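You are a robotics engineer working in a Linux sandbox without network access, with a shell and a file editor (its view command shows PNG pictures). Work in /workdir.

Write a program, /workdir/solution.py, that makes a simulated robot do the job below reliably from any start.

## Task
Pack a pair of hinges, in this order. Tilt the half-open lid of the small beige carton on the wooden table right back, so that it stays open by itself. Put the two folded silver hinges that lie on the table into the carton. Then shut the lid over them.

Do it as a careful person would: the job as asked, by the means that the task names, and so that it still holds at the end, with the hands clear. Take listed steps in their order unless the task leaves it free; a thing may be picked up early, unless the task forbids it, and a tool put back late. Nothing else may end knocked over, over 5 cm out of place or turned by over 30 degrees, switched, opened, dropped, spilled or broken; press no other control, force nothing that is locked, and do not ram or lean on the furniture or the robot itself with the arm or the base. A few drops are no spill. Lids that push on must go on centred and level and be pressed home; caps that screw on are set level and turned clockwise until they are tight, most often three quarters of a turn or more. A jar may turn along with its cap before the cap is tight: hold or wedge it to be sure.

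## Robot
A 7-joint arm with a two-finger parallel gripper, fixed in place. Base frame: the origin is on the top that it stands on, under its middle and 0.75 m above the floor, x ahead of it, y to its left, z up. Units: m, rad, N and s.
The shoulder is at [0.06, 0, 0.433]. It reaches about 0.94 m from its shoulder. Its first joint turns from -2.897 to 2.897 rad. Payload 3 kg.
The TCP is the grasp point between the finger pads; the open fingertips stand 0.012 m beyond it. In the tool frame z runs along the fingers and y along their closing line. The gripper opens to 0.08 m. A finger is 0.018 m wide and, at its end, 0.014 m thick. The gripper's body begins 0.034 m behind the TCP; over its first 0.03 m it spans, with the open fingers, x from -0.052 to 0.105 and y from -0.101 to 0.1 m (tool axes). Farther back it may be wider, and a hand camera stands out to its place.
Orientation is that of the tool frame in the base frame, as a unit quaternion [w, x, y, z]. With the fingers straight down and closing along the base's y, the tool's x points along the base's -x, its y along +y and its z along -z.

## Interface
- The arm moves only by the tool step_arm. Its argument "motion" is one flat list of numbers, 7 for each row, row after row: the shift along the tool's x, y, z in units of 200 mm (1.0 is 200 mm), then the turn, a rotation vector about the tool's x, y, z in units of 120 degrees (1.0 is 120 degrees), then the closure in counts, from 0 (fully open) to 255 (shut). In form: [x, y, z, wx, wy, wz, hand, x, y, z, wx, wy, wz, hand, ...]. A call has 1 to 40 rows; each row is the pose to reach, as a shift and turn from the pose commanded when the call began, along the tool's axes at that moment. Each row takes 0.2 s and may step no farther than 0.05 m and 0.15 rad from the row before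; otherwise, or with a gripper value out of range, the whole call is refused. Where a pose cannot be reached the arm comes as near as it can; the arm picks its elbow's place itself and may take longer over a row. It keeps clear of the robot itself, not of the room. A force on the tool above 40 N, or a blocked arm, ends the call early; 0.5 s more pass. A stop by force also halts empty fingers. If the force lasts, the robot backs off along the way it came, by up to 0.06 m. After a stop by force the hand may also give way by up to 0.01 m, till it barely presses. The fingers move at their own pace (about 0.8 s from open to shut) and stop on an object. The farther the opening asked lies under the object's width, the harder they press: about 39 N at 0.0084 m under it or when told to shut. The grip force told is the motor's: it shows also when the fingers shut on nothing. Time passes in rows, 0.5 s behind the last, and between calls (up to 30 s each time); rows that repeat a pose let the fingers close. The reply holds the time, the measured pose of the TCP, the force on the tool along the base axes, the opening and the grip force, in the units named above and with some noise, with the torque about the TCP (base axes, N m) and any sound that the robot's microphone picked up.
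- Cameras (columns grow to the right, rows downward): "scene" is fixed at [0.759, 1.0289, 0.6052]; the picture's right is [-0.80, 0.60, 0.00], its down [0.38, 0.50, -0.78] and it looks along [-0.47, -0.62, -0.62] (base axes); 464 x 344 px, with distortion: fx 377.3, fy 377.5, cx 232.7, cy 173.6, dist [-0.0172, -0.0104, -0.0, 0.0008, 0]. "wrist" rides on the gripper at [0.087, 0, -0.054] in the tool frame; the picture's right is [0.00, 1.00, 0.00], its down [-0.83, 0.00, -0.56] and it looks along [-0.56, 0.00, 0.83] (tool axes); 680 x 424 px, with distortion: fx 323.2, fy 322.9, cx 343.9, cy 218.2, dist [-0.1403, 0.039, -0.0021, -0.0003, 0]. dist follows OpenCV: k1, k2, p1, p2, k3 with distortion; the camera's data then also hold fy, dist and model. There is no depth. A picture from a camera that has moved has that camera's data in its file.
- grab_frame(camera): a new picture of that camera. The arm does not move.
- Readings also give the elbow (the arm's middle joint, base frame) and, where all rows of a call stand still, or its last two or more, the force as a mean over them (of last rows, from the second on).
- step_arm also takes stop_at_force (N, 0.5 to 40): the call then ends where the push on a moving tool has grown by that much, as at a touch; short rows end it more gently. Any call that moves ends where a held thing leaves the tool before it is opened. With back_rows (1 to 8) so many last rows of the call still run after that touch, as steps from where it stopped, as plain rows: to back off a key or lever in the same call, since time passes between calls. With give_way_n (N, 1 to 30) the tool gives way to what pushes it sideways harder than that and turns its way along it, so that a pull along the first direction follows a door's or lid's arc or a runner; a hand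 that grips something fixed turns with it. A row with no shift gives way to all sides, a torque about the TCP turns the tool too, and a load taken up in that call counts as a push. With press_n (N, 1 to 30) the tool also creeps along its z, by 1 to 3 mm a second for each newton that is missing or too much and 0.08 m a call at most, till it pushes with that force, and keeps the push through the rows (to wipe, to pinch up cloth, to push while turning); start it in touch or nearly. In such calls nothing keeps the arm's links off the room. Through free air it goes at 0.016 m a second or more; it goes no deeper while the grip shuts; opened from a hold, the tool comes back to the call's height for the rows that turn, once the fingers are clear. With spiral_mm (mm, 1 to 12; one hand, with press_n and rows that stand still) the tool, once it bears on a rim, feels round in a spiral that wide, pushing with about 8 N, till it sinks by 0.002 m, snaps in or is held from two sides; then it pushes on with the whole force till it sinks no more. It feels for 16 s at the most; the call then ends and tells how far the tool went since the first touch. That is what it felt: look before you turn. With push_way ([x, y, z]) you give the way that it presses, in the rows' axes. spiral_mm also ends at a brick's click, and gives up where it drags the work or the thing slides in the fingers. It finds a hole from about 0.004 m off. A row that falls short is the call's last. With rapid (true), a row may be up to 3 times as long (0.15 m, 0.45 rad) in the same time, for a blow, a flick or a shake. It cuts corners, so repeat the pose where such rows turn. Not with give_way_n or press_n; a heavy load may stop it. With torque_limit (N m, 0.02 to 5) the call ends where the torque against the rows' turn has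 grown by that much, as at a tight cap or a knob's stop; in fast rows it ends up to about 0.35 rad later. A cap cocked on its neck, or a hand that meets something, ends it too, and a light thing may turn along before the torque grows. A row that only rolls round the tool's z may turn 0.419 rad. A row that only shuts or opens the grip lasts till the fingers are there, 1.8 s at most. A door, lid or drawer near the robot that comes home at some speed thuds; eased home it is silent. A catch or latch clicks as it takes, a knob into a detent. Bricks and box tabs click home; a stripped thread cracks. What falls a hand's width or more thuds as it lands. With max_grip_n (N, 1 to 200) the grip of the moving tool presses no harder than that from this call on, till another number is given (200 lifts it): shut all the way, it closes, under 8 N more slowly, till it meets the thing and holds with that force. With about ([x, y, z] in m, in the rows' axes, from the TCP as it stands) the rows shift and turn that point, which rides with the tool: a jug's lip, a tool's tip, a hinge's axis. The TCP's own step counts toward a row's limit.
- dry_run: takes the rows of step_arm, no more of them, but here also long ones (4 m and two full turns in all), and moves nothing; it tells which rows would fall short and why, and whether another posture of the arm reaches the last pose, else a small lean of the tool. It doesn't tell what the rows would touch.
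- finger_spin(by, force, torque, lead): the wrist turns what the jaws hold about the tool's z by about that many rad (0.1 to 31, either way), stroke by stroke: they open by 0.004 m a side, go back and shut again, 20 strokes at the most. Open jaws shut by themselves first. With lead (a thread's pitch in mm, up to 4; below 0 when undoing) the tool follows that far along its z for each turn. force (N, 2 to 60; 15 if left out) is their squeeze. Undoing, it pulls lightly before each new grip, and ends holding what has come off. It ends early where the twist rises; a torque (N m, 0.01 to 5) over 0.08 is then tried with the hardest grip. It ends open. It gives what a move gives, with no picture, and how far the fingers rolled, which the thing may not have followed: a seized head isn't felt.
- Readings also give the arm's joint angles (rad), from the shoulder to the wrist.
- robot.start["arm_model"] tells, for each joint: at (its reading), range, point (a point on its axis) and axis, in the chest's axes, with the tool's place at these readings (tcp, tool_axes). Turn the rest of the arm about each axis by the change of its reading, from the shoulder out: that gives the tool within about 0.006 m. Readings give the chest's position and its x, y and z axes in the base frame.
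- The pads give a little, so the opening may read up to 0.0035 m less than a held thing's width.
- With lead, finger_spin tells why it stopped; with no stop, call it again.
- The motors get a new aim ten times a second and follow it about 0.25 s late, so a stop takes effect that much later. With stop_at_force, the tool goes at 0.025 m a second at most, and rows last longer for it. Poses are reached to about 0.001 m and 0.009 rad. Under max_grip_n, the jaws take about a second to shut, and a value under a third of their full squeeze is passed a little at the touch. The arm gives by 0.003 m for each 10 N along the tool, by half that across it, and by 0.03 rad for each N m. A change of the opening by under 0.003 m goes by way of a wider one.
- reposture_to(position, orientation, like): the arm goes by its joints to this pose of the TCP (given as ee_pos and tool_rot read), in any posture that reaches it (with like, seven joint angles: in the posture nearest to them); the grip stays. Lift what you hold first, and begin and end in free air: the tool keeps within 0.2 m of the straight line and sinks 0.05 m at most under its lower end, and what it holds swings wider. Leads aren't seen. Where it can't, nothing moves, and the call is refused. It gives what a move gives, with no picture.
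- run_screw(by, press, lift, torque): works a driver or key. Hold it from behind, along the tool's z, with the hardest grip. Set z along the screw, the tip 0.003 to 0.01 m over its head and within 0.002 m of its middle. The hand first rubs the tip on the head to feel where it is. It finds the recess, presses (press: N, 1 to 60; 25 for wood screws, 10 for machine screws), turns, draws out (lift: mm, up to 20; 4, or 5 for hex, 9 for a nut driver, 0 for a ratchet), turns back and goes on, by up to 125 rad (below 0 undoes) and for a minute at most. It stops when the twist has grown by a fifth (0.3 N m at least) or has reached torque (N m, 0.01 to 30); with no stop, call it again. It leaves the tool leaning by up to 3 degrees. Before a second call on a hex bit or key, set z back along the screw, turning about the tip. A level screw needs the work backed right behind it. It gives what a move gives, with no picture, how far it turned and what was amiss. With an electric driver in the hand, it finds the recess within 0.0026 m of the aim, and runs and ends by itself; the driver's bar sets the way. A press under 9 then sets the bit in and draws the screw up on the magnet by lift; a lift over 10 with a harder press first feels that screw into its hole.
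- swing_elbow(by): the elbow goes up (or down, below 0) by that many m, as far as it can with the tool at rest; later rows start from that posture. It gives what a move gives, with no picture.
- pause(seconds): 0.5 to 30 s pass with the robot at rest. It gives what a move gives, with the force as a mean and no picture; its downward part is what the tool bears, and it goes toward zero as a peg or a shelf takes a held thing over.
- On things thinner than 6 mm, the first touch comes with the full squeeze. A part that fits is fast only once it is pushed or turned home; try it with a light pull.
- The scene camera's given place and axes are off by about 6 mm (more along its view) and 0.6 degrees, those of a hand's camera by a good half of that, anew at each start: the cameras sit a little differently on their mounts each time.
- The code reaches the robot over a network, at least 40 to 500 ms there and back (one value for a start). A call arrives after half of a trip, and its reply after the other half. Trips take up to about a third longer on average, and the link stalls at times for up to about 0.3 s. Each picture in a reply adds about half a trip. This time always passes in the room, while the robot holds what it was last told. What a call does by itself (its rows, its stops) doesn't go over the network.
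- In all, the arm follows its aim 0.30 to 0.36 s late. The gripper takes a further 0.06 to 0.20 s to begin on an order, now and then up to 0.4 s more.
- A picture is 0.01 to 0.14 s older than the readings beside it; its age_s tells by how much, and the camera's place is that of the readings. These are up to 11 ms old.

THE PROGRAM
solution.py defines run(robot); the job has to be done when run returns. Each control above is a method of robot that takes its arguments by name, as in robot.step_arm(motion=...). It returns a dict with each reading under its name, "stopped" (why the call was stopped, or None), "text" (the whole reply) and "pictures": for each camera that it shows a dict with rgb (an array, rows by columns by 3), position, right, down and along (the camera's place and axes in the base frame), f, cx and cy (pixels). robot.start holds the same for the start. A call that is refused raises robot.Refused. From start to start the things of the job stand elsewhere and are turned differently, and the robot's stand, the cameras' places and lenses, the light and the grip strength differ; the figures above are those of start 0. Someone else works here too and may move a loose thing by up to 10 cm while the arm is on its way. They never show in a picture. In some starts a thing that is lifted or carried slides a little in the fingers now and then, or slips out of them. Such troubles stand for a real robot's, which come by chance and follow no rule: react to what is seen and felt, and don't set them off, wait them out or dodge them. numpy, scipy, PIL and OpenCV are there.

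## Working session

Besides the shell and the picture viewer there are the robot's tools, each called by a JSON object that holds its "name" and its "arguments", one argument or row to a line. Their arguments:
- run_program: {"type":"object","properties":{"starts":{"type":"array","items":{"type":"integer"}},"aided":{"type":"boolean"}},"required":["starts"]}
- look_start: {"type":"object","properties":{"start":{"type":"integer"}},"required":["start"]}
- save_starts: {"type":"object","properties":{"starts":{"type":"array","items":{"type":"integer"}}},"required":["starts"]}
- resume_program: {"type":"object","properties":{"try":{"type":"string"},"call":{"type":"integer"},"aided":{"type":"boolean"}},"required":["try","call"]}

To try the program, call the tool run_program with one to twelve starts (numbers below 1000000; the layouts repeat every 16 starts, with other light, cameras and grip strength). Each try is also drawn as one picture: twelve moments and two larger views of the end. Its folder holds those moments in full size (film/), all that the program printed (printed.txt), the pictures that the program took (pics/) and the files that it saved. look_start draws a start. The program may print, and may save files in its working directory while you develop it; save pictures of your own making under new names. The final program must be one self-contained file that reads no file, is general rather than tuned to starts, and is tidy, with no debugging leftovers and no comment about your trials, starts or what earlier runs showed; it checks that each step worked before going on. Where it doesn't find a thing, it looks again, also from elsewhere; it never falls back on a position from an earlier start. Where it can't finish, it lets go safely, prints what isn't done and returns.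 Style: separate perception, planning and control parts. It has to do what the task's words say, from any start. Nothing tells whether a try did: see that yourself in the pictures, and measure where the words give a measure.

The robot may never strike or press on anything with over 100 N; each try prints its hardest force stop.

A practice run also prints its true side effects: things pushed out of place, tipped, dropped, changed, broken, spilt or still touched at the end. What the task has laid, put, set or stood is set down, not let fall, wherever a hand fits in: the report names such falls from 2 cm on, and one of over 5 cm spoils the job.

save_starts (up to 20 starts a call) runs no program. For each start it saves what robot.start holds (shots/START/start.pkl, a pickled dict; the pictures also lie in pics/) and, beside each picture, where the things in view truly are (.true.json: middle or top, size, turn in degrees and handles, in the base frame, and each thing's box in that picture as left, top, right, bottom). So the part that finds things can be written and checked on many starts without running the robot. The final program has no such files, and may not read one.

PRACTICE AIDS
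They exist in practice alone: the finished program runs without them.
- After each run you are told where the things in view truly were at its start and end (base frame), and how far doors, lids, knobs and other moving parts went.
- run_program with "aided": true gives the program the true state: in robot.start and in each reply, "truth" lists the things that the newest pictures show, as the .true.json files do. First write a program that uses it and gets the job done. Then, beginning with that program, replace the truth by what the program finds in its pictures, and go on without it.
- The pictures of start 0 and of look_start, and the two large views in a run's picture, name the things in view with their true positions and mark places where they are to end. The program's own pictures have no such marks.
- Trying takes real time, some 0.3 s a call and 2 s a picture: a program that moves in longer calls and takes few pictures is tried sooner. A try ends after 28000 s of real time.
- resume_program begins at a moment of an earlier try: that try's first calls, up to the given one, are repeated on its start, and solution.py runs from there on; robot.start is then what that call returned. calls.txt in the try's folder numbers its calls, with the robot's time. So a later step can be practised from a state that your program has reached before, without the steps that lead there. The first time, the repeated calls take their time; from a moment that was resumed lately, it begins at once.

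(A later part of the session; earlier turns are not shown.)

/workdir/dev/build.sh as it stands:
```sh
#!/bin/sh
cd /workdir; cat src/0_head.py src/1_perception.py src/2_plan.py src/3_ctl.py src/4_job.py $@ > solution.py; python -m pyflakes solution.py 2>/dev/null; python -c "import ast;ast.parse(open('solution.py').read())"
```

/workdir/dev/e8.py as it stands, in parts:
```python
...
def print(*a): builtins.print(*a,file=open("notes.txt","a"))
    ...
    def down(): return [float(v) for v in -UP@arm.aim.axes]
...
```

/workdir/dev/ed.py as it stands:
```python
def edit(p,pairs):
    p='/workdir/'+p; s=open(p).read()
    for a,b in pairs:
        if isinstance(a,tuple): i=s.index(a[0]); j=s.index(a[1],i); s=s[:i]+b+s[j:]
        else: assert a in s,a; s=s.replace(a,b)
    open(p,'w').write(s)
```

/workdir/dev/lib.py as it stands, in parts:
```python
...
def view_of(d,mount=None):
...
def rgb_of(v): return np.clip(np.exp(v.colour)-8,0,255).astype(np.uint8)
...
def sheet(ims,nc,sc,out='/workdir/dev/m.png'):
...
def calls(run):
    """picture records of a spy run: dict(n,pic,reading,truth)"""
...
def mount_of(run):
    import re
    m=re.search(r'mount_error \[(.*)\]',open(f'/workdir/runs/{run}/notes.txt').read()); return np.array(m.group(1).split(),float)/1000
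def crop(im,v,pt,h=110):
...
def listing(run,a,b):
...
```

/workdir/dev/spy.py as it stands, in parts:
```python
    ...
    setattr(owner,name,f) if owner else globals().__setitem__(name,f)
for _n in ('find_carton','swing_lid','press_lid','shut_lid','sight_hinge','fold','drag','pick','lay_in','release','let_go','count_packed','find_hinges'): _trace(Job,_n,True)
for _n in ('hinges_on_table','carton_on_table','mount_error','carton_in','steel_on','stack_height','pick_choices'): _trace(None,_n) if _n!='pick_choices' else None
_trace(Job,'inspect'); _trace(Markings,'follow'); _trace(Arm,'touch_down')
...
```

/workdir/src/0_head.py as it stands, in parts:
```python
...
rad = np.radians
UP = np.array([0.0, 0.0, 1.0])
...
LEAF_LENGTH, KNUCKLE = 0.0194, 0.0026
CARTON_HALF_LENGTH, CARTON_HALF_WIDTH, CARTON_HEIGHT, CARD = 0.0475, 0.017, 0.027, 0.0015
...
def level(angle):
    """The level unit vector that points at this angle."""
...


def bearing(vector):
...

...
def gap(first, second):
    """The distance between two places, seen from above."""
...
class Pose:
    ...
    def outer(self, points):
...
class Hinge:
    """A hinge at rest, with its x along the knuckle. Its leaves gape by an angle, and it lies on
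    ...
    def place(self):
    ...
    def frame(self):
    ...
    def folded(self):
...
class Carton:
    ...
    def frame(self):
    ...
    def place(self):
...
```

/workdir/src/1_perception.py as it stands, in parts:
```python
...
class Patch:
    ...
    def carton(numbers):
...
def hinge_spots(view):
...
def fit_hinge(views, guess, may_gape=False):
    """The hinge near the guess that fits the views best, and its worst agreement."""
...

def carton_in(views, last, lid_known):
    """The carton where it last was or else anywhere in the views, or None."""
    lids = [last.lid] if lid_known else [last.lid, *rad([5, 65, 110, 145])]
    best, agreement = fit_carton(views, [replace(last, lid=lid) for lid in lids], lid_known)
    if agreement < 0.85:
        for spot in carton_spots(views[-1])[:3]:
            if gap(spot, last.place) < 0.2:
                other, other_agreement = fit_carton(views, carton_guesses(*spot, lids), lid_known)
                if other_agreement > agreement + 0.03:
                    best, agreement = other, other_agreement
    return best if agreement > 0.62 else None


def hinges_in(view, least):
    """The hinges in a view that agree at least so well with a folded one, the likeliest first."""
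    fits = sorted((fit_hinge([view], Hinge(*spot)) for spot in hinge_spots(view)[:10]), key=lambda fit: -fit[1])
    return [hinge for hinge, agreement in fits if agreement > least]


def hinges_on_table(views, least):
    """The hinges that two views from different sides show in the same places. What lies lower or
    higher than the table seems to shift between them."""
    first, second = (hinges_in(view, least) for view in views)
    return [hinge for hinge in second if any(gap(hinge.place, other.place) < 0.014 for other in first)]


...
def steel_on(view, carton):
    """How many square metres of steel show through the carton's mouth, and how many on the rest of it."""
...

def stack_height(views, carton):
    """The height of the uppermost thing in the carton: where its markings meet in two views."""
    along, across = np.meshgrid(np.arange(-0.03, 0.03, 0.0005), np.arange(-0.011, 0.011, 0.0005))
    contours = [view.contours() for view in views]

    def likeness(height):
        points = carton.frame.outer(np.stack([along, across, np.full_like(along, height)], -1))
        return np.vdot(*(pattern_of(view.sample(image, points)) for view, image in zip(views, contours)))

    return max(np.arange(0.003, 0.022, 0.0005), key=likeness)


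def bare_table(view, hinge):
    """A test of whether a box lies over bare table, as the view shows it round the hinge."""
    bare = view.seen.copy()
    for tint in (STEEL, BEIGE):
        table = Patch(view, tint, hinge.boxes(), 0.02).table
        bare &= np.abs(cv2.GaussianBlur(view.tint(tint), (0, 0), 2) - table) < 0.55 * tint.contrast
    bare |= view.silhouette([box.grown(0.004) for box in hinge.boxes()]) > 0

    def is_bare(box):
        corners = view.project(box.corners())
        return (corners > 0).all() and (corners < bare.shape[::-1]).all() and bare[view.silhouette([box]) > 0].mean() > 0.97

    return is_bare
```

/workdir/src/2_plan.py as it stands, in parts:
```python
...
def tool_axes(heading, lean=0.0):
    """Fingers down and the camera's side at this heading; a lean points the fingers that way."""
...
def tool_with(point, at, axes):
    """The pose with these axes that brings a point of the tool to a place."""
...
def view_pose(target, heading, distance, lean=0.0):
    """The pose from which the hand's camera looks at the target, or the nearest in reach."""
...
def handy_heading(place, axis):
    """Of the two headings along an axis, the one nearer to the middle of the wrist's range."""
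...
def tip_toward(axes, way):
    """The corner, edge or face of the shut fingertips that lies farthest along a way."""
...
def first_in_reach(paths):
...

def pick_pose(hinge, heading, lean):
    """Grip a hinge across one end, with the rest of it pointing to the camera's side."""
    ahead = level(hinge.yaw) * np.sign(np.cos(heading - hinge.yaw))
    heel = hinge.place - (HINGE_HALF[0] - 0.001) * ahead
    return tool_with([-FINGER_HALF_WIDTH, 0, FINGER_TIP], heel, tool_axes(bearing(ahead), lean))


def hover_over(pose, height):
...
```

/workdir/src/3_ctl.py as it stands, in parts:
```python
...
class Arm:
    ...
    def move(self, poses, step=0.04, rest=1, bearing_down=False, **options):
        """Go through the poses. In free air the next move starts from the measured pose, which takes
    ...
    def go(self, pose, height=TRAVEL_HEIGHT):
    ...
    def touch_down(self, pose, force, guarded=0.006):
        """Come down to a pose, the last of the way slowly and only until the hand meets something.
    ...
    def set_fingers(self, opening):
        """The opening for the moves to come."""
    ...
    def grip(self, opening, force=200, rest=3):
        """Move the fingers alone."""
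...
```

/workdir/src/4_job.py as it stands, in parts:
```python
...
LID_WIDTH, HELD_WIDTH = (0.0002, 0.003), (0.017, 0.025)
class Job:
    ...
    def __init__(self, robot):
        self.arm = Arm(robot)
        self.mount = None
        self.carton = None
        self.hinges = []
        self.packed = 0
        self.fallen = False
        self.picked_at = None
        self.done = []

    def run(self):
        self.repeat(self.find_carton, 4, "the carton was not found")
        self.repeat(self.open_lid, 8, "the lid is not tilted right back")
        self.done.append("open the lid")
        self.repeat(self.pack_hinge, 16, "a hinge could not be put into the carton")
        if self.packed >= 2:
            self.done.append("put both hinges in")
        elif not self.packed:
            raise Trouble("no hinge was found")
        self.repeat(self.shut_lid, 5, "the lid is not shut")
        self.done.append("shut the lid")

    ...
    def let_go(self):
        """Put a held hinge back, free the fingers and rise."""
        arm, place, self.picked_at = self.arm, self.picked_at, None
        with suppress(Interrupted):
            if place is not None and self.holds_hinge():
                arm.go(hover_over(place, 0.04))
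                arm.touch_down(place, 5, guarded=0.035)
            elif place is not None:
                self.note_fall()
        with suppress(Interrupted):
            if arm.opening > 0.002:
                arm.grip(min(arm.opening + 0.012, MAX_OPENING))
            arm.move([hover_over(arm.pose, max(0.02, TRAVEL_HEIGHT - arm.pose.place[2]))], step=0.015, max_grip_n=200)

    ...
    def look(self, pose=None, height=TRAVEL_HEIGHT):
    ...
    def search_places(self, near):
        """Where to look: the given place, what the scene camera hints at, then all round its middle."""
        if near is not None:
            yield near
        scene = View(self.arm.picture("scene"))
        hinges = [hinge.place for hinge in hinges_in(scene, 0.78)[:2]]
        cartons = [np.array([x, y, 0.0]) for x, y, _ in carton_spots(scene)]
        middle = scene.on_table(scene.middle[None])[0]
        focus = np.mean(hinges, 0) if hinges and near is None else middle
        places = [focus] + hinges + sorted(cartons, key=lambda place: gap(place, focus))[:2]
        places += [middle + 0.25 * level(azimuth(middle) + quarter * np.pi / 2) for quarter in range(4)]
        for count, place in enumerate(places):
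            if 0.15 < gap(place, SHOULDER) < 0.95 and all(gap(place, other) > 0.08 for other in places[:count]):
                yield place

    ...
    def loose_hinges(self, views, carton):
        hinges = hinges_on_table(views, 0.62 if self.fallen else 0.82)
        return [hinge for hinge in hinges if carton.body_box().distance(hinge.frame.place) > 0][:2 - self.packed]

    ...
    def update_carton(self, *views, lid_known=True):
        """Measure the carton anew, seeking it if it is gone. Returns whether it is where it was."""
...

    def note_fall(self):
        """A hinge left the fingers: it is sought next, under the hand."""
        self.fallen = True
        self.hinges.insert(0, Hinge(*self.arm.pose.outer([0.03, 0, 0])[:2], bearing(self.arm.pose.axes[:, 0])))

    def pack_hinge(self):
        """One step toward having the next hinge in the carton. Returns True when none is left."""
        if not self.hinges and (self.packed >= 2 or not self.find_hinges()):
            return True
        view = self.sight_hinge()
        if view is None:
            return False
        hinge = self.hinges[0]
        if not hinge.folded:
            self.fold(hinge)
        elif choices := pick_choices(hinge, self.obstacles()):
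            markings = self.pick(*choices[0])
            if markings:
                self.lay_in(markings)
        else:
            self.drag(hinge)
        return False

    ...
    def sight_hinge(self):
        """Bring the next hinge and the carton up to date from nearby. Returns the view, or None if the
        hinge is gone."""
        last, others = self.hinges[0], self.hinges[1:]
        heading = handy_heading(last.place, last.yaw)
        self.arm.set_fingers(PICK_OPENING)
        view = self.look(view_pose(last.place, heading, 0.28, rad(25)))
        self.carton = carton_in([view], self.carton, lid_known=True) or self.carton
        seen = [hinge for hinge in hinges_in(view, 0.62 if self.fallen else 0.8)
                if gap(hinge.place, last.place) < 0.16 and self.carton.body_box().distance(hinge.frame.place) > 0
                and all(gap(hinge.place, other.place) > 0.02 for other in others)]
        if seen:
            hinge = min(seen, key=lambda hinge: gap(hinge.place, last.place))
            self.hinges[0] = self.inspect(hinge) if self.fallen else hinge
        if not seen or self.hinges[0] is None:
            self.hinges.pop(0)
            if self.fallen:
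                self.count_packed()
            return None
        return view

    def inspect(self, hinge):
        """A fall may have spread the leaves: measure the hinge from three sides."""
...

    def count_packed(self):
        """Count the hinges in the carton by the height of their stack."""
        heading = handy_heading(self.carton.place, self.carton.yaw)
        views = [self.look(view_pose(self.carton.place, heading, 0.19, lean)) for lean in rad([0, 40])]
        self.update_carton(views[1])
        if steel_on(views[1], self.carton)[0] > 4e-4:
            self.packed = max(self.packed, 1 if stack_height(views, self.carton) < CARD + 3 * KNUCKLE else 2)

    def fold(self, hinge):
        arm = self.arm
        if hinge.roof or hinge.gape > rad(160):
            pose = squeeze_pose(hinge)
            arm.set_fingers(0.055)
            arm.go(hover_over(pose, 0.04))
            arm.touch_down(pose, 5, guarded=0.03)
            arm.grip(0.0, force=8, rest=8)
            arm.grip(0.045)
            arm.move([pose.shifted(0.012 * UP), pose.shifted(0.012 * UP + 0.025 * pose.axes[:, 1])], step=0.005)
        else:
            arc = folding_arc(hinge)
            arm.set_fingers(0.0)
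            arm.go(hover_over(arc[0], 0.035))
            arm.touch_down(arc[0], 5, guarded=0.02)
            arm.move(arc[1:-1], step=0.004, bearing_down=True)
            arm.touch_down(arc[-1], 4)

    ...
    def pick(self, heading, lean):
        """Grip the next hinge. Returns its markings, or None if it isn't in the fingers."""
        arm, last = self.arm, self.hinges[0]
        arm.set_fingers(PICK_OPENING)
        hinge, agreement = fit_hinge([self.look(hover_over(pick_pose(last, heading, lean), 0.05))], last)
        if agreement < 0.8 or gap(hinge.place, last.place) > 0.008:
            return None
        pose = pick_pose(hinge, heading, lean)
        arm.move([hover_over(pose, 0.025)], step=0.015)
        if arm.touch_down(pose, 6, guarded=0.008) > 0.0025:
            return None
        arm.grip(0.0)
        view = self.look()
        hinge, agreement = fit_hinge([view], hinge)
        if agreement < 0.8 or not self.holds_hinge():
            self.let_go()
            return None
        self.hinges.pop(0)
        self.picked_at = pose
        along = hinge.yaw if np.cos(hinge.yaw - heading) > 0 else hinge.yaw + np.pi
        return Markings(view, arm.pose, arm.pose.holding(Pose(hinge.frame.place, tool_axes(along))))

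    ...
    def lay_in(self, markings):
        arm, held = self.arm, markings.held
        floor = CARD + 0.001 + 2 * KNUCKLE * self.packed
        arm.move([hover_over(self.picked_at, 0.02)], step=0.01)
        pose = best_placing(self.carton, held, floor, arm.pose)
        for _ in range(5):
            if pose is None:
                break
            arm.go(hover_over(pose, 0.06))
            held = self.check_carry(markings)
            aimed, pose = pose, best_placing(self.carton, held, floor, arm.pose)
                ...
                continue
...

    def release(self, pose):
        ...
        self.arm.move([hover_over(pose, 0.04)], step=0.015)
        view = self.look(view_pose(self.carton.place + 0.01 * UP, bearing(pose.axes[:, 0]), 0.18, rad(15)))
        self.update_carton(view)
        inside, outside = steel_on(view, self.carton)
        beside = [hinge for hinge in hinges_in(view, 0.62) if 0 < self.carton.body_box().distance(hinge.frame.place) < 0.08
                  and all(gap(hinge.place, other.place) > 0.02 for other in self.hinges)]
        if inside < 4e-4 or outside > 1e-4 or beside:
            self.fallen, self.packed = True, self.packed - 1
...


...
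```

```bash
cd /workdir && cat > dev/nt.py <<'E'
import sys,re
# compact notes: nt.py run [from_call to_call] ; truth lines only when they change
run=sys.argv[1]; a,b=(int(sys.argv[2]),int(sys.argv[3])) if len(sys.argv)>2 else (0,9999); n=0; last=None; out=[]
for l in open(f'/workdir/runs/{run}/notes.txt'):
    m=re.search(r'(?:truth|call) (\d+)',l)
    if m: n=int(m.group(1))
    if not a<=n<=b: continue
    if l.strip().startswith('truth'):
        body=l.split(None,2)[2]
        if body==last: continue
        last=body; l='T%d '%n+re.sub(r'[\[\]()]|\.0\b','',body).replace(', ',',').replace('0.','.')
    l=l.strip().replace('carton_in ','').replace('0.','.') 
    out.append(('\n' if '(call' in l else ' | ')+l.replace('  (call ','(')[:170])
print(''.join(out))
E
python dev/nt.py 018_start9 30 200; python dev/nt.py 018_start12 28 200;
```

```text
 | T32 .563,.499,45 150 .65,.57,.003,162,0,.224,.311,.003,146,0 | C(.5634,.4976,44.8,lid 151.3)
sight_hinge(34, t=84) | None
pick(36, t=91) | touch_down .000319 | T44 .563,.499,45 150 .65,.57,.003,162,0,.223,.31,.003,145,0
lay_in(44, t=105) | T47 .563,.499,45 150 .65,.57,.003,162,0,.557,.495,.085,45,32 | follow [P(.0273,-.0003,.0167 p10) .894] | C(.5628,.4976,44.6,lid 15.0) | touch_down .00168 | T52 .563,.499,45 150 .65,.57,.003,162,0,.557,.492,.026,45,32 | follow [P(.0277,-.0006,.0168 p10) .535] | C(.5629,.4977,44.7,lid 15.0)
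release(52, t=123) | T56 .563,.499,45 150 .65,.57,.003,162,0,.559,.495,.004,44,0 | C(.5631,.4975,44.6,lid 15.0) | steel_on [.00143 0]
sight_hinge(56, t=131) | C(.5635,.4971,44.6,lid 15.0)
drag(58, t=137) | ! call 63 stopped in row 5: the force on the tool changed by as much as was aske [-.2, -.6, 1.1] | touch_down .00135
sight_hinge(65, t=160) | T67 .563,.499,45 150 .564,.62,.003,162,0,.559,.495,.004,44,0 | C(.5637,.4970,44.4,lid 15.0)
pick(67, t=164) | touch_down .000321 | T76 .563,.499,45 150 .564,.619,.003,163,0,.559,.495,.004,44,0
lay_in(76, t=175) | ! call 78 stopped in row 14: the held thing left the tool; the commanded pose is [.8, .2, .8]
let_go(78, t=181)
sight_hinge(79, t=182) | T82 .562,.5,43 149.8 .561,.498,.017,35,65,.559,.495,.004,44,0 137.9 | C(.5627,.4984,43.0,lid 15.0)
count_packed(82, t=190) | C(.5626,.4984,42.3,lid 15.0) | steel_on [.000627 0] | stack_height .003
find_hinges(86, t=195) | T88 .562,.5,43 149.8 .561,.498,.017,35,65,.559,.495,.004,44,0 | C(.5625,.4968,44.2,lid 15.0) | hinges_on_table [H(.5630,.4932,39.5)] | T93 .562,.5,43 149.8 .561,.498,.017,35,65 | C(.5628,.4974,45.1,lid 15.0) | hinges_on_table [H(.5623,.5013,39.2)] | None | hinges_on_table [H(.3068,-.1224,17.5)]
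sight_hinge(99, t=221) | None
count_packed(101, t=227) | T103 .562,.5,43 149.8 .561,.498,.017,35,65,.559,.495,.004,44,0 137.9 | C(.5630,.4981,41.6,lid 15.0) | steel_on [.00067 0] | stack_height .003
find_hinges(105, t=235) | T107 .562,.5,43 149.8 .561,.498,.017,35,65,.559,.495,.004,44,0 | T109 .562,.5,43 149.8 .561,.498,.017,35,65 | C(.5631,.4969,44.4,lid 15.0) | hinges_on_table [H(.5553,.5030,4.0)] | None | hinges_on_table [] | T116 .562,.5,43 149.8 .561,.498,.017,35,65 137.9 | T118 .562,.5,43 149.8 .561,.498,.017,35,65 | C(.5627,.4970,44.4,lid 15.0) | hinges_on_table [H(.5537,.5054,41.9)] | T122 .562,.5,43 149.8 .561,.498,.017,35,65,.559,.495,.004,44,0 | C(.5634,.4981,43.3,lid 15.0) | hinges_on_table [H(.5630,.4991,4.3)] | T124 .562,.5,43 149.8 .561,.498,.017,35,65 | C(.5633,.4975,45.9,lid 15.0) | hinges_on_table [] | T128 .562,.5,43 149.8 .561,.498,.017,35,65,.559,.495,.004,44,0 | T130 .562,.5,43 149.8 .561,.498,.017,35,65 | C(.5636,.4981,43.6,lid 15.0) | hinges_on_table [H(.5603,.5031,41.5)] | C(.5633,.4985,44.7,lid 15.0) | hinges_on_table [] | None | hinges_on_table []
shut_lid(138, t=298) | T140 .562,.5,43 149.8 .561,.498,.017,35,65,.559,.495,.004,44,0 137.9 | C(.5623,.4986,43.1,lid 151.3) | C(.5621,.4984,43.2,lid 15.0) | ! call 148 stopped in row 3: the force on the tool changed by as much as was aske [.8, -.9, 1.0] | touch_down .00335
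shut_lid(148, t=327) | T150 .561,.501,43 1.9 .56,.499,.017,47,90 133 | C(.5613,.5001,42.7,lid 1.6)
let_go(152, t=334)
 | T31 .55,-.046,0 148.1 .742,-.14,.003,73,0,.3,.01,.003,44,0 | C(.5494,-.0463,359.6,lid 149.2)
sight_hinge(33, t=96) | C(.5452,-.0463,.6,lid 15.0)
pick(35, t=101) | touch_down .000719 | T42 .55,-.046,0 148.1 .742,-.14,.003,73,0,.3,.009,.003,43,0
lay_in(42, t=112) | T45 .55,-.046,0 148.1 .742,-.14,.003,73,0,.539,-.046,.083,1,33 | follow [P(.0279,.0010,.0169 p10) .884] | C(.5500,-.0455,359.9,lid 15.0) | touch_down .00039 | T50 .55,-.046,0 148.1 .742,-.14,.003,73,0,.543,-.047,.025,0,33 | follow [P(.0294,.0011,.0157 p10) .564] | C(.5497,-.0453,36.0,lid 15.0)
release(50, t=129) | T54 .55,-.046,0 148.1 .742,-.14,.003,73,0,.546,-.047,.004,0,0 | C(.5496,-.0460,359.4,lid 15.0) | steel_on [.00141 0]
sight_hinge(54, t=138) | C(.5520,-.0469,358.5,lid 15.0)
pick(56, t=143) | touch_down .000419 | ! call 65 stopped in row 1: the force on the tool passed its limit at 40 N (the  [.0, -.8, .4]
let_go(65, t=160)
sight_hinge(67, t=165) | T70 .55,-.046,0 148.1 .743,-.14,.003,73,0,.546,-.047,.004,0,0 | C(.5521,-.0465,358.7,lid 15.0)
pick(70, t=172) | touch_down .000319
lay_in(79, t=190) | T82 .55,-.046,0 148.1 .551,-.047,.088,179,26,.546,-.047,.004,0,0 | follow [P(.0270,.0016,.0166 p9) .813] | C(.5500,-.0454,359.8,lid 15.0) | touch_down .000316 | T87 .55,-.046,0 148.1 .547,-.046,.028,0,29,.546,-.047,.004,0,0 | follow [P(.0260,.0013,.0178 p10) .779] | C(.5498,-.0455,359.9,lid 15.0)
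release(87, t=208) | T91 .55,-.046,0 148.1 .55,-.046,.009,0,0,.546,-.047,.004,0,0 | C(.5497,-.0459,359.4,lid 15.0) | steel_on [.00156 0]
shut_lid(91, t=217) | C(.5494,-.0462,359.7,lid 148.9) | C(.5496,-.0459,359.6,lid 15.0) | ! call 102 stopped in row 3: the force on the tool changed by as much as was aske [.5, .0, .7] | touch_down .00255
shut_lid(102, t=247) | T104 .55,-.045,-1 -0 .55,-.045,.009,0,0,.546,-.046,.004,0,0 | C(.5498,-.0453,359.2,lid .0)
let_go(106, t=254)
```

```bash
cd /workdir && sed -i "s/.replace('0.','.') *$//; s/l=l.strip().replace('carton_in ','')/l=re.sub(r'\\\\b0\\\\.(?=\\\\d)','.',l.strip().replace('carton_in ',''))/" dev/nt.py && sed -i "s/,body).replace(', ',',').replace('0.','.')/,body).replace(', ',',')/" dev/nt.py; tail -4 dev/nt.py; python - <<'E'
exec(open('/workdir/dev/lib.py').read())
listing('018_start12',58,79)
L,P=calls('018_start12'); print(L[65][2]['text']); print(L[65][1]); print(L[64][2]['joint angles'])
L,P=calls('018_start9'); m=mount_of('018_start9'); ims=[]
for n in (36,58,76,82,84,86,140,150):
    d=P[n]; v=view_of(d,m); ims.append(crop(rgb_of(v),v,[0.563,0.499,0.01],120))
sheet(ims,4,1.4); listing('018_start9',76,79)
E
```

```text
        last=body; l='T%d '%n+re.sub(r'[\[\]()]|\.0\b','',body).replace(', ',',')
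    l=re.sub(r'\b0\.(?=\d)','.',l.strip().replace('carton_in ',''))
    out.append(('\n' if '(call' in l else ' | ')+l.replace('  (call ','(')[:170])
print(''.join(out))
58 t151.2 6 rows {} cl 140 [ 733.6 -168.    63.3] z [ 0.05  0.17 -0.98] F [-0.6, -0.4, 0.2] w 0.0356 0.0 
59 grab_frame {'camera': 'wrist'}
60 t153.3 3 rows {} cl 140 [ 733.7 -166.7   37.6] z [ 0.05  0.17 -0.98] F [0.6, 0.1, -0.5] w 0.0356 0.0 
61 t154.9 3 rows {} cl 140 [ 733.3 -166.9   21.7] z [ 0.05  0.16 -0.99] F [-0.5, -0.1, 0.2] w 0.0356 0.0 
62 t156.3 2 rows {} cl 140 [ 733.4 -168.4   21.6] z [ 0.05  0.17 -0.98] F [0.4, -0.5, 0.0] w 0.0356 0.1 
63 t157.6 2 rows {} cl 140 [ 732.7 -167.9   21.6] z [ 0.05  0.17 -0.98] F [-0.4, -1.0, 0.4] w 0.0356 0.0 
64 t159.4 4 rows {'stop_at_force': 6} cl 140 [ 732.8 -166.7   13.8] z [ 0.05  0.17 -0.98] F [0.2, 0.2, 2.0] w 0.0357 0.3 
65 t160.5 4 rows {'max_grip_n': 200} cl 255 [ 733.2 -167.1   14. ] z [ 0.05  0.17 -0.98] F [0.0, -0.8, 0.4] w 0.0205 35.3 stopped in row 1: the force on the tool 
66 t162.4 4 rows {'max_grip_n': 200} cl 151 [ 734.2 -167.6   13.8] z [ 0.05  0.17 -0.98] F [0.0, 0.3, 0.0] w 0.0327 0.0 
67 t164.8 7 rows {'max_grip_n': 200} cl 151 [ 733.9 -168.5   88.7] z [ 0.05  0.17 -0.98] F [0.0, 0.2, -0.1] w 0.0327 0.0 
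68 t170.6 24 rows {} cl 140 [ 745.4 -133.2  180.2] z [-0.11 -0.34 -0.93] F [0.0, 0.5, -0.3] w 0.0356 0.2 
69 t172.5 5 rows {} cl 140 [ 746.2 -128.5  192. ] z [-0.13 -0.4  -0.91] F [-0.2, 0.1, 0.2] w 0.0356 0.1 
70 grab_frame {'camera': 'wrist'}
71 t179.1 24 rows {} cl 140 [ 736.8 -162.7  101.5] z [ 0.03  0.1  -0.99] F [0.5, -0.8, -0.3] w 0.0356 0.0 
72 t181.1 5 rows {} cl 140 [ 735.9 -166.7   63.2] z [ 0.05  0.16 -0.99] F [0.6, 0.1, -0.3] w 0.0356 0.0 
73 grab_frame {'camera': 'wrist'}
74 t183.2 3 rows {} cl 140 [ 734.1 -167.2   38.8] z [ 0.06  0.17 -0.98] F [0.2, -1.0, -0.1] w 0.0356 0.0 
75 t184.8 3 rows {} cl 140 [ 734.2 -168.2   21.2] z [ 0.05  0.17 -0.99] F [-0.5, -0.2, -0.7] w 0.0356 0.0 
76 t186.1 2 rows {} cl 140 [ 734.7 -167.4   21.3] z [ 0.05  0.16 -0.99] F [-0.3, 0.1, -0.3] w 0.0356 0.0 
77 t187.8 4 rows {'stop_at_force': 6} cl 140 [ 734.1 -167.3   13.7] z [ 0.05  0.16 -0.98] F [-1.4, -0.3, 2.8] w 0.0358 0.9 
78 t190.0 4 rows {'max_grip_n': 200} cl 255 [ 734.3 -167.5   13.7] z [ 0.05  0.16 -0.98] F [-0.1, -0.6, 2.3] w 0.0208 35.3 
79 grab_frame {'camera': 'wrist'}
time: 160.5
ee_pos: [0.7332, -0.1671, 0.014]
tool_rot: [-0.052, 0.801, 0.592, 0.071]
contact_force: [0.0, -0.8, 0.4]
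mean force: [-0.56, 0.55, 3.87]
torque: [-0.02, -0.01, -0.01]
gripper_width: 0.0205
gripper_force: 35.3
joint angles: [-0.592, 1.197, 0.382, 1.401, -0.314, 0.62, 1.688]
elbow: [0.3444, -0.1538, 0.4789]
joints allow a turn about the tool's z of: [0.873, -5.585]
chest position: [0.0, 0.0001, 0.4329]
chest axes: [[1.0, 0.0, 0.0], [0.0, 1.0, 0.0], [0.0, 0.0, 1.0]]
stops so far: 1, the hardest at 40 N
stopped in row 1: the force on the tool passed its limit at 40 N (the readings are from after the stop); the commanded pose is now the measured one
{'motion': [0.0, 0.0, 0.0, 0.0, 0.0, 0.0, 255.0, 0.0, 0.0, 0.0, 0.0, 0.0, 0.0, 255.0, 0.0, 0.0, 0.0, 0.0, 0.0, 0.0, 255.0, 0.0, 0.0, 0.0, 0.0, 0.0, 0.0, 255.0], 'max_grip_n': 200}
[-0.592, 1.196, 0.382, 1.403, -0.314, 0.618, 1.689]
76 grab_frame {'camera': 'wrist'}
77 t176.7 4 rows {} cl 255 [532.  629.5  35.5] z [ 0.4  -0.12 -0.91] F [1.1, -0.6, 0.3] w 0.0206 35.1 
78 t180.6 14 rows {} cl 255 [545.4 482.  107.8] z [ 0.04  0.03 -1.  ] F [0.8, 0.2, 0.8] w 0.0 27.5 stopped in row 14: the held thing left t
79 t182.0 3 rows {'max_grip_n': 200} cl 255 [545.7 482.2 128.8] z [ 0.04  0.03 -1.  ] F [-0.1, -0.3, 0.1] w 0.0 27.6 
```

View /workdir/dev/m.png

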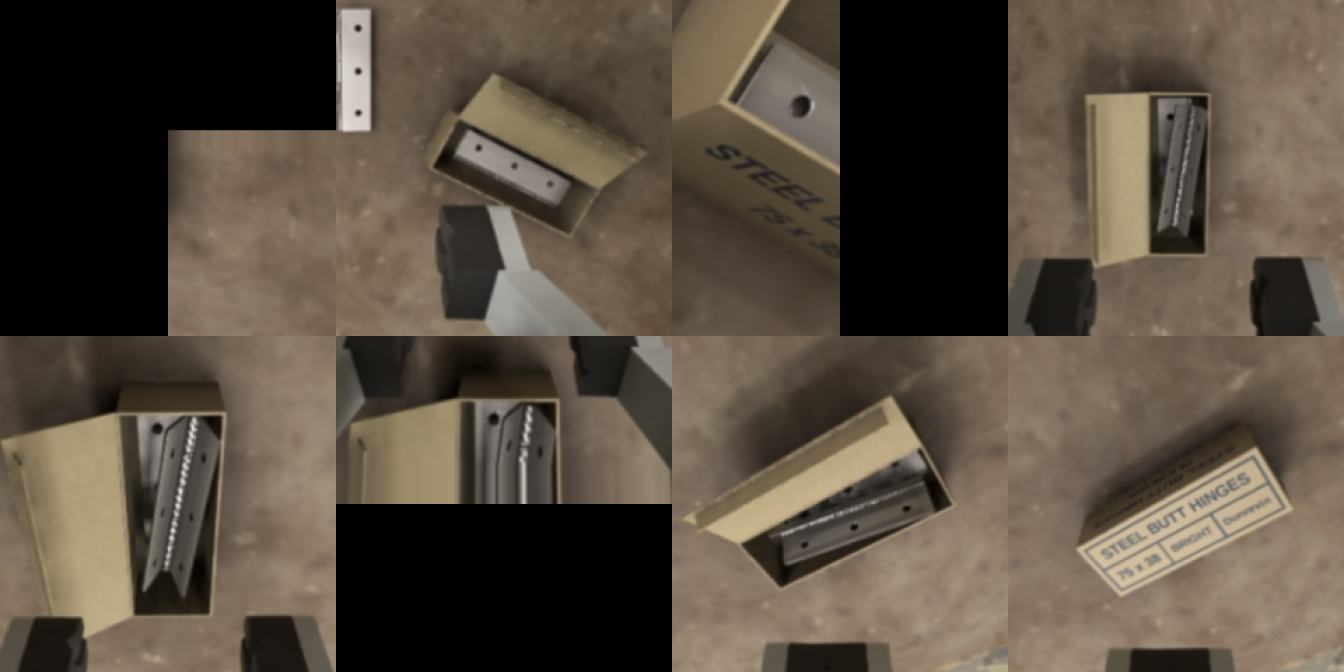

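```bash
cd /workdir && python - <<'E'
exec(open('dev/ed.py').read())
edit('src/1_perception.py',[
(('def hinges_in(','def hinges_on_table'),'''def hinges_in(view, fall=None, least=0.8):
    """The hinges in a view, the likeliest first. Near the place of a fall they needn't look folded."""
    fits = sorted((fit_hinge([view], Hinge(*spot)) for spot in hinge_spots(view)[:10]), key=lambda fit: -fit[1])
    return [hinge for hinge, agreement in fits
            if agreement > (0.62 if fall is not None and gap(hinge.place, fall) < 0.2 else least)]


'''),
('def hinges_on_table(views, least):','def hinges_on_table(views, fall):'),
('(hinges_in(view, least) for view in views)','(hinges_in(view, fall, 0.82) for view in views)'),
(('def stack_height','def bare_table'),''),
])
edit('src/2_plan.py',[
('def pick_pose(','''def probe_pose(carton, height):
    """The shut fingers fit into the carton lengthwise; they lean so that the palm clears the lid."""
    back = -carton.frame.axes[:, 1]
    heading = handy_heading(carton.place, bearing(back))
    holds = (tool_axes(way, rad(10) * (level(way) @ back)) for way in (heading, heading + np.pi))
    return first_in_reach([tool_with(tip_toward(axes, -UP), carton.place + 0.002 * back + height * UP, axes)]
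                          for axes in holds)[0]


def pick_pose('''),
])
edit('src/4_job.py',[
('''        self.fallen = False
''','''        self.stack = CARD
        self.fall = None
'''),
('hinges_in(scene, 0.78)','hinges_in(scene, least=0.78)'),
('hinges_on_table(views, 0.62 if self.fallen else 0.82)','hinges_on_table(views, self.fall)'),
('''                self.note_fall()''','''                self.note_fall(arm.pose.outer([0.03, 0, 0]), bearing(arm.pose.axes[:, 0]))'''),
(('    def note_fall','    def pack_hinge'),'''    def note_fall(self, place, yaw):
        """A hinge came down where it shouldn't: it is sought next, about there."""
        self.fall = place
        self.hinges.insert(0, Hinge(place[0], place[1], yaw))

'''),
('hinges_in(view, 0.62 if self.fallen else 0.8)','hinges_in(view, self.fall)'),
('''        if seen:
            hinge = min(seen, key=lambda hinge: gap(hinge.place, last.place))
            self.hinges[0] = self.inspect(hinge) if self.fallen else hinge
        if not seen or self.hinges[0] is None:
            self.hinges.pop(0)
            if self.fallen:
                self.count_packed()
            return None
        return view
''','''        hinge = min(seen, key=lambda hinge: gap(hinge.place, last.place), default=None)
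        fallen = self.fall is not None and gap(last.place, self.fall) < 0.2
        if hinge and fallen:
            hinge = self.inspect(hinge)
        self.hinges = [hinge] + others if hinge else others
        if fallen and not hinge:
            self.feel_in_carton()
        return hinge
'''),
('''from nearby. Returns the view, or None if the
        hinge is gone."""''','''from nearby. Returns None if it is gone."""'''),
('''        view = self.sight_hinge()
        if view is None:
            return False
        hinge = self.hinges[0]
''','''        hinge = self.sight_hinge()
        if hinge is None:
            return False
'''),
(('    def count_packed','    def fold('),'''    def look_in_carton(self, heading):
        view = self.look(view_pose(self.carton.place + 0.01 * UP, heading, 0.18, rad(15)))
        self.update_carton(view)
        return view

    def feel_in_carton(self):
        """Feel whether a lost hinge fell into the carton; the touch also presses spread leaves down."""
        arm = self.arm
        if steel_on(self.look_in_carton(handy_heading(self.carton.place, self.carton.yaw)), self.carton)[0] > 2e-4:
            pose = probe_pose(self.carton, self.stack + 0.001)
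            arm.set_fingers(0.0)
            arm.go(hover_over(pose, 0.05))
            left = arm.touch_down(pose, 8, guarded=0.036 - self.stack)
            arm.move([hover_over(pose, 0.05)], step=0.01)
            if left > 0.0015 or not self.packed:
                self.packed, self.stack = self.packed + 1, self.stack + 0.001 + left

'''),
('''        arm.grip(0.0)
        view = self.look()''','''        arm.grip(HELD_WIDTH[0], rest=1)
        arm.grip(0.0)
        view = self.look()'''),
('floor = CARD + 0.001 + 2 * KNUCKLE * self.packed','floor = self.stack + 0.001'),
('''        view = self.look(view_pose(self.carton.place + 0.01 * UP, bearing(pose.axes[:, 0]), 0.18, rad(15)))
        self.update_carton(view)
''','''        view = self.look_in_carton(bearing(pose.axes[:, 0]))
'''),
('hinges_in(view, 0.62) if','hinges_in(view, self.carton.place) if'),
(('        if inside < 4e-4','\n\ndef run('),'''        if inside > 4e-4 and outside < 1e-4 and not beside:
            self.stack += 2 * KNUCKLE
        else:
            self.packed -= 1
            self.note_fall((beside[0] if beside else self.carton).place, self.carton.yaw)
'''),
])
edit('dev/spy.py',[("'count_packed'","'feel_in_carton'"),("'stack_height',","")])
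E
dev/build.sh dev/spy.py; for r in 018_start6 018_start5; do python dev/nt.py $r | grep -v "^lay_in\|^release" | cut -c1-330; done
```

```text
find_carton(0, t=0) | T3 .389,.318,45 65 .542,.662,.003,41,0,.336,.259,.003,142,0 | carton_on_table C(.3812,.3167,44.7,lid 65.5) | hinges_on_table [H(.5355,.6606,41.2) H(.3271,.2579,141.0)] | mount_error [ 2.8  2.6 -1.  -2.7  3.9 -1.4  3.4] | C(.3884,.3190,45.0,lid 65.1)
swing_lid(15, t=44) | C(.3879,.3186,44.9,lid 65.0) | T29 .387,.32,45 116.2 .542,.662,.003,41,0,.336,.259,.003,142,0 | C(.3864,.3205,44.9,lid 116.8)
press_lid(31, t=84) | T35 .387,.321,45 150 .542,.662,.003,41,0,.336,.259,.003,142,0 | C(.3863,.3210,45.2,lid 151.7)
sight_hinge(37, t=100) | C(.3869,.3217,46.5,lid 150.0)
pick(39, t=105) | touch_down .00038
sight_hinge(59, t=147) | C(.3863,.3204,45.3,lid 150.0)
drag(61, t=152) | ! call 66 stopped in row 5: the force on the tool changed by as much as was aske [.0, -.1, .4] | touch_down .0015
sight_hinge(68, t=174) | T70 .387,.321,45 150 .388,.322,.004,46,0,.326,.278,.003,142,0 | C(.3861,.3204,45.3,lid 150.0)
pick(70, t=180) | touch_down .000219 | T77 .387,.321,45 150 .388,.322,.004,46,0,.326,.279,.003,141,0
shut_lid(87, t=214) | C(.3864,.3212,45.2,lid 151.5) | C(.3868,.3208,45.3,lid 150.0) | ! call 97 stopped in row 3: the force on the tool changed by as much as was aske [.7, .3, .1] | touch_down .00265
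shut_lid(97, t=243) | T99 .386,.322,46 -0 .387,.323,.004,47,0,.385,.318,.009,46,0 | C(.3858,.3225,45.6,lid .0)
let_go(101, t=251)

find_carton(0, t=0) | T3 .424,.354,45 65 .476,.49,.003,145,0,.488,.308,.003,53,0 | carton_on_table C(.4202,.3538,225.2,lid 40.2) | hinges_on_table [H(.4724,.4936,145.4) H(.4833,.3117,53.7)] | mount_error [-3.1 -2.1 -.8  2.2  1.6  4.5  3. ] | C(.4247,.3542,44.9,lid 64.0)
swing_lid(15, t=48) | C(.4241,.3535,44.8,lid 64.7) | T27 .422,.355,45 118.8 .476,.49,.003,145,0,.488,.308,.003,53,0 | C(.4226,.3554,44.7,lid 118.5)
press_lid(29, t=81) | T33 .422,.355,45 150 .476,.49,.003,145,0,.488,.308,.003,53,0 | C(.4221,.3557,45.3,lid 151.3)
sight_hinge(35, t=98) | C(.4221,.3563,45.0,lid 150.0)
pick(37, t=105) | touch_down .000719 | T46 .422,.355,45 150 .477,.492,.003,145,1,.488,.308,.003,53,0 175.5
sight_hinge(57, t=143) | C(.4221,.3553,45.4,lid 150.0)
drag(60, t=151) | ! call 66 stopped in row 4: the force on the tool changed by as much as was aske [.5, .5, .6] | touch_down .00142
sight_hinge(68, t=178) | T70 .422,.356,45 150 .424,.355,.004,45,0,.51,.308,.003,53,0 | C(.4223,.3555,45.4,lid 150.0)
pick(70, t=182) | touch_down .00102 | T78 .422,.356,45 150 .424,.355,.004,45,0,.509,.308,.003,54,1
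shut_lid(89, t=215) | C(.4223,.3559,45.1,lid 151.4) | C(.4231,.3555,45.2,lid 150.0) | ! call 100 stopped in row 3: the force on the tool changed by as much as was aske [.8, .6, .6] | touch_down .00245
shut_lid(100, t=244) | T102 .421,.356,45 -0 .423,.356,.004,45,0,.42,.357,.009,48,0 | C(.4213,.3570,44.7,lid .0)
let_go(104, t=252)
```

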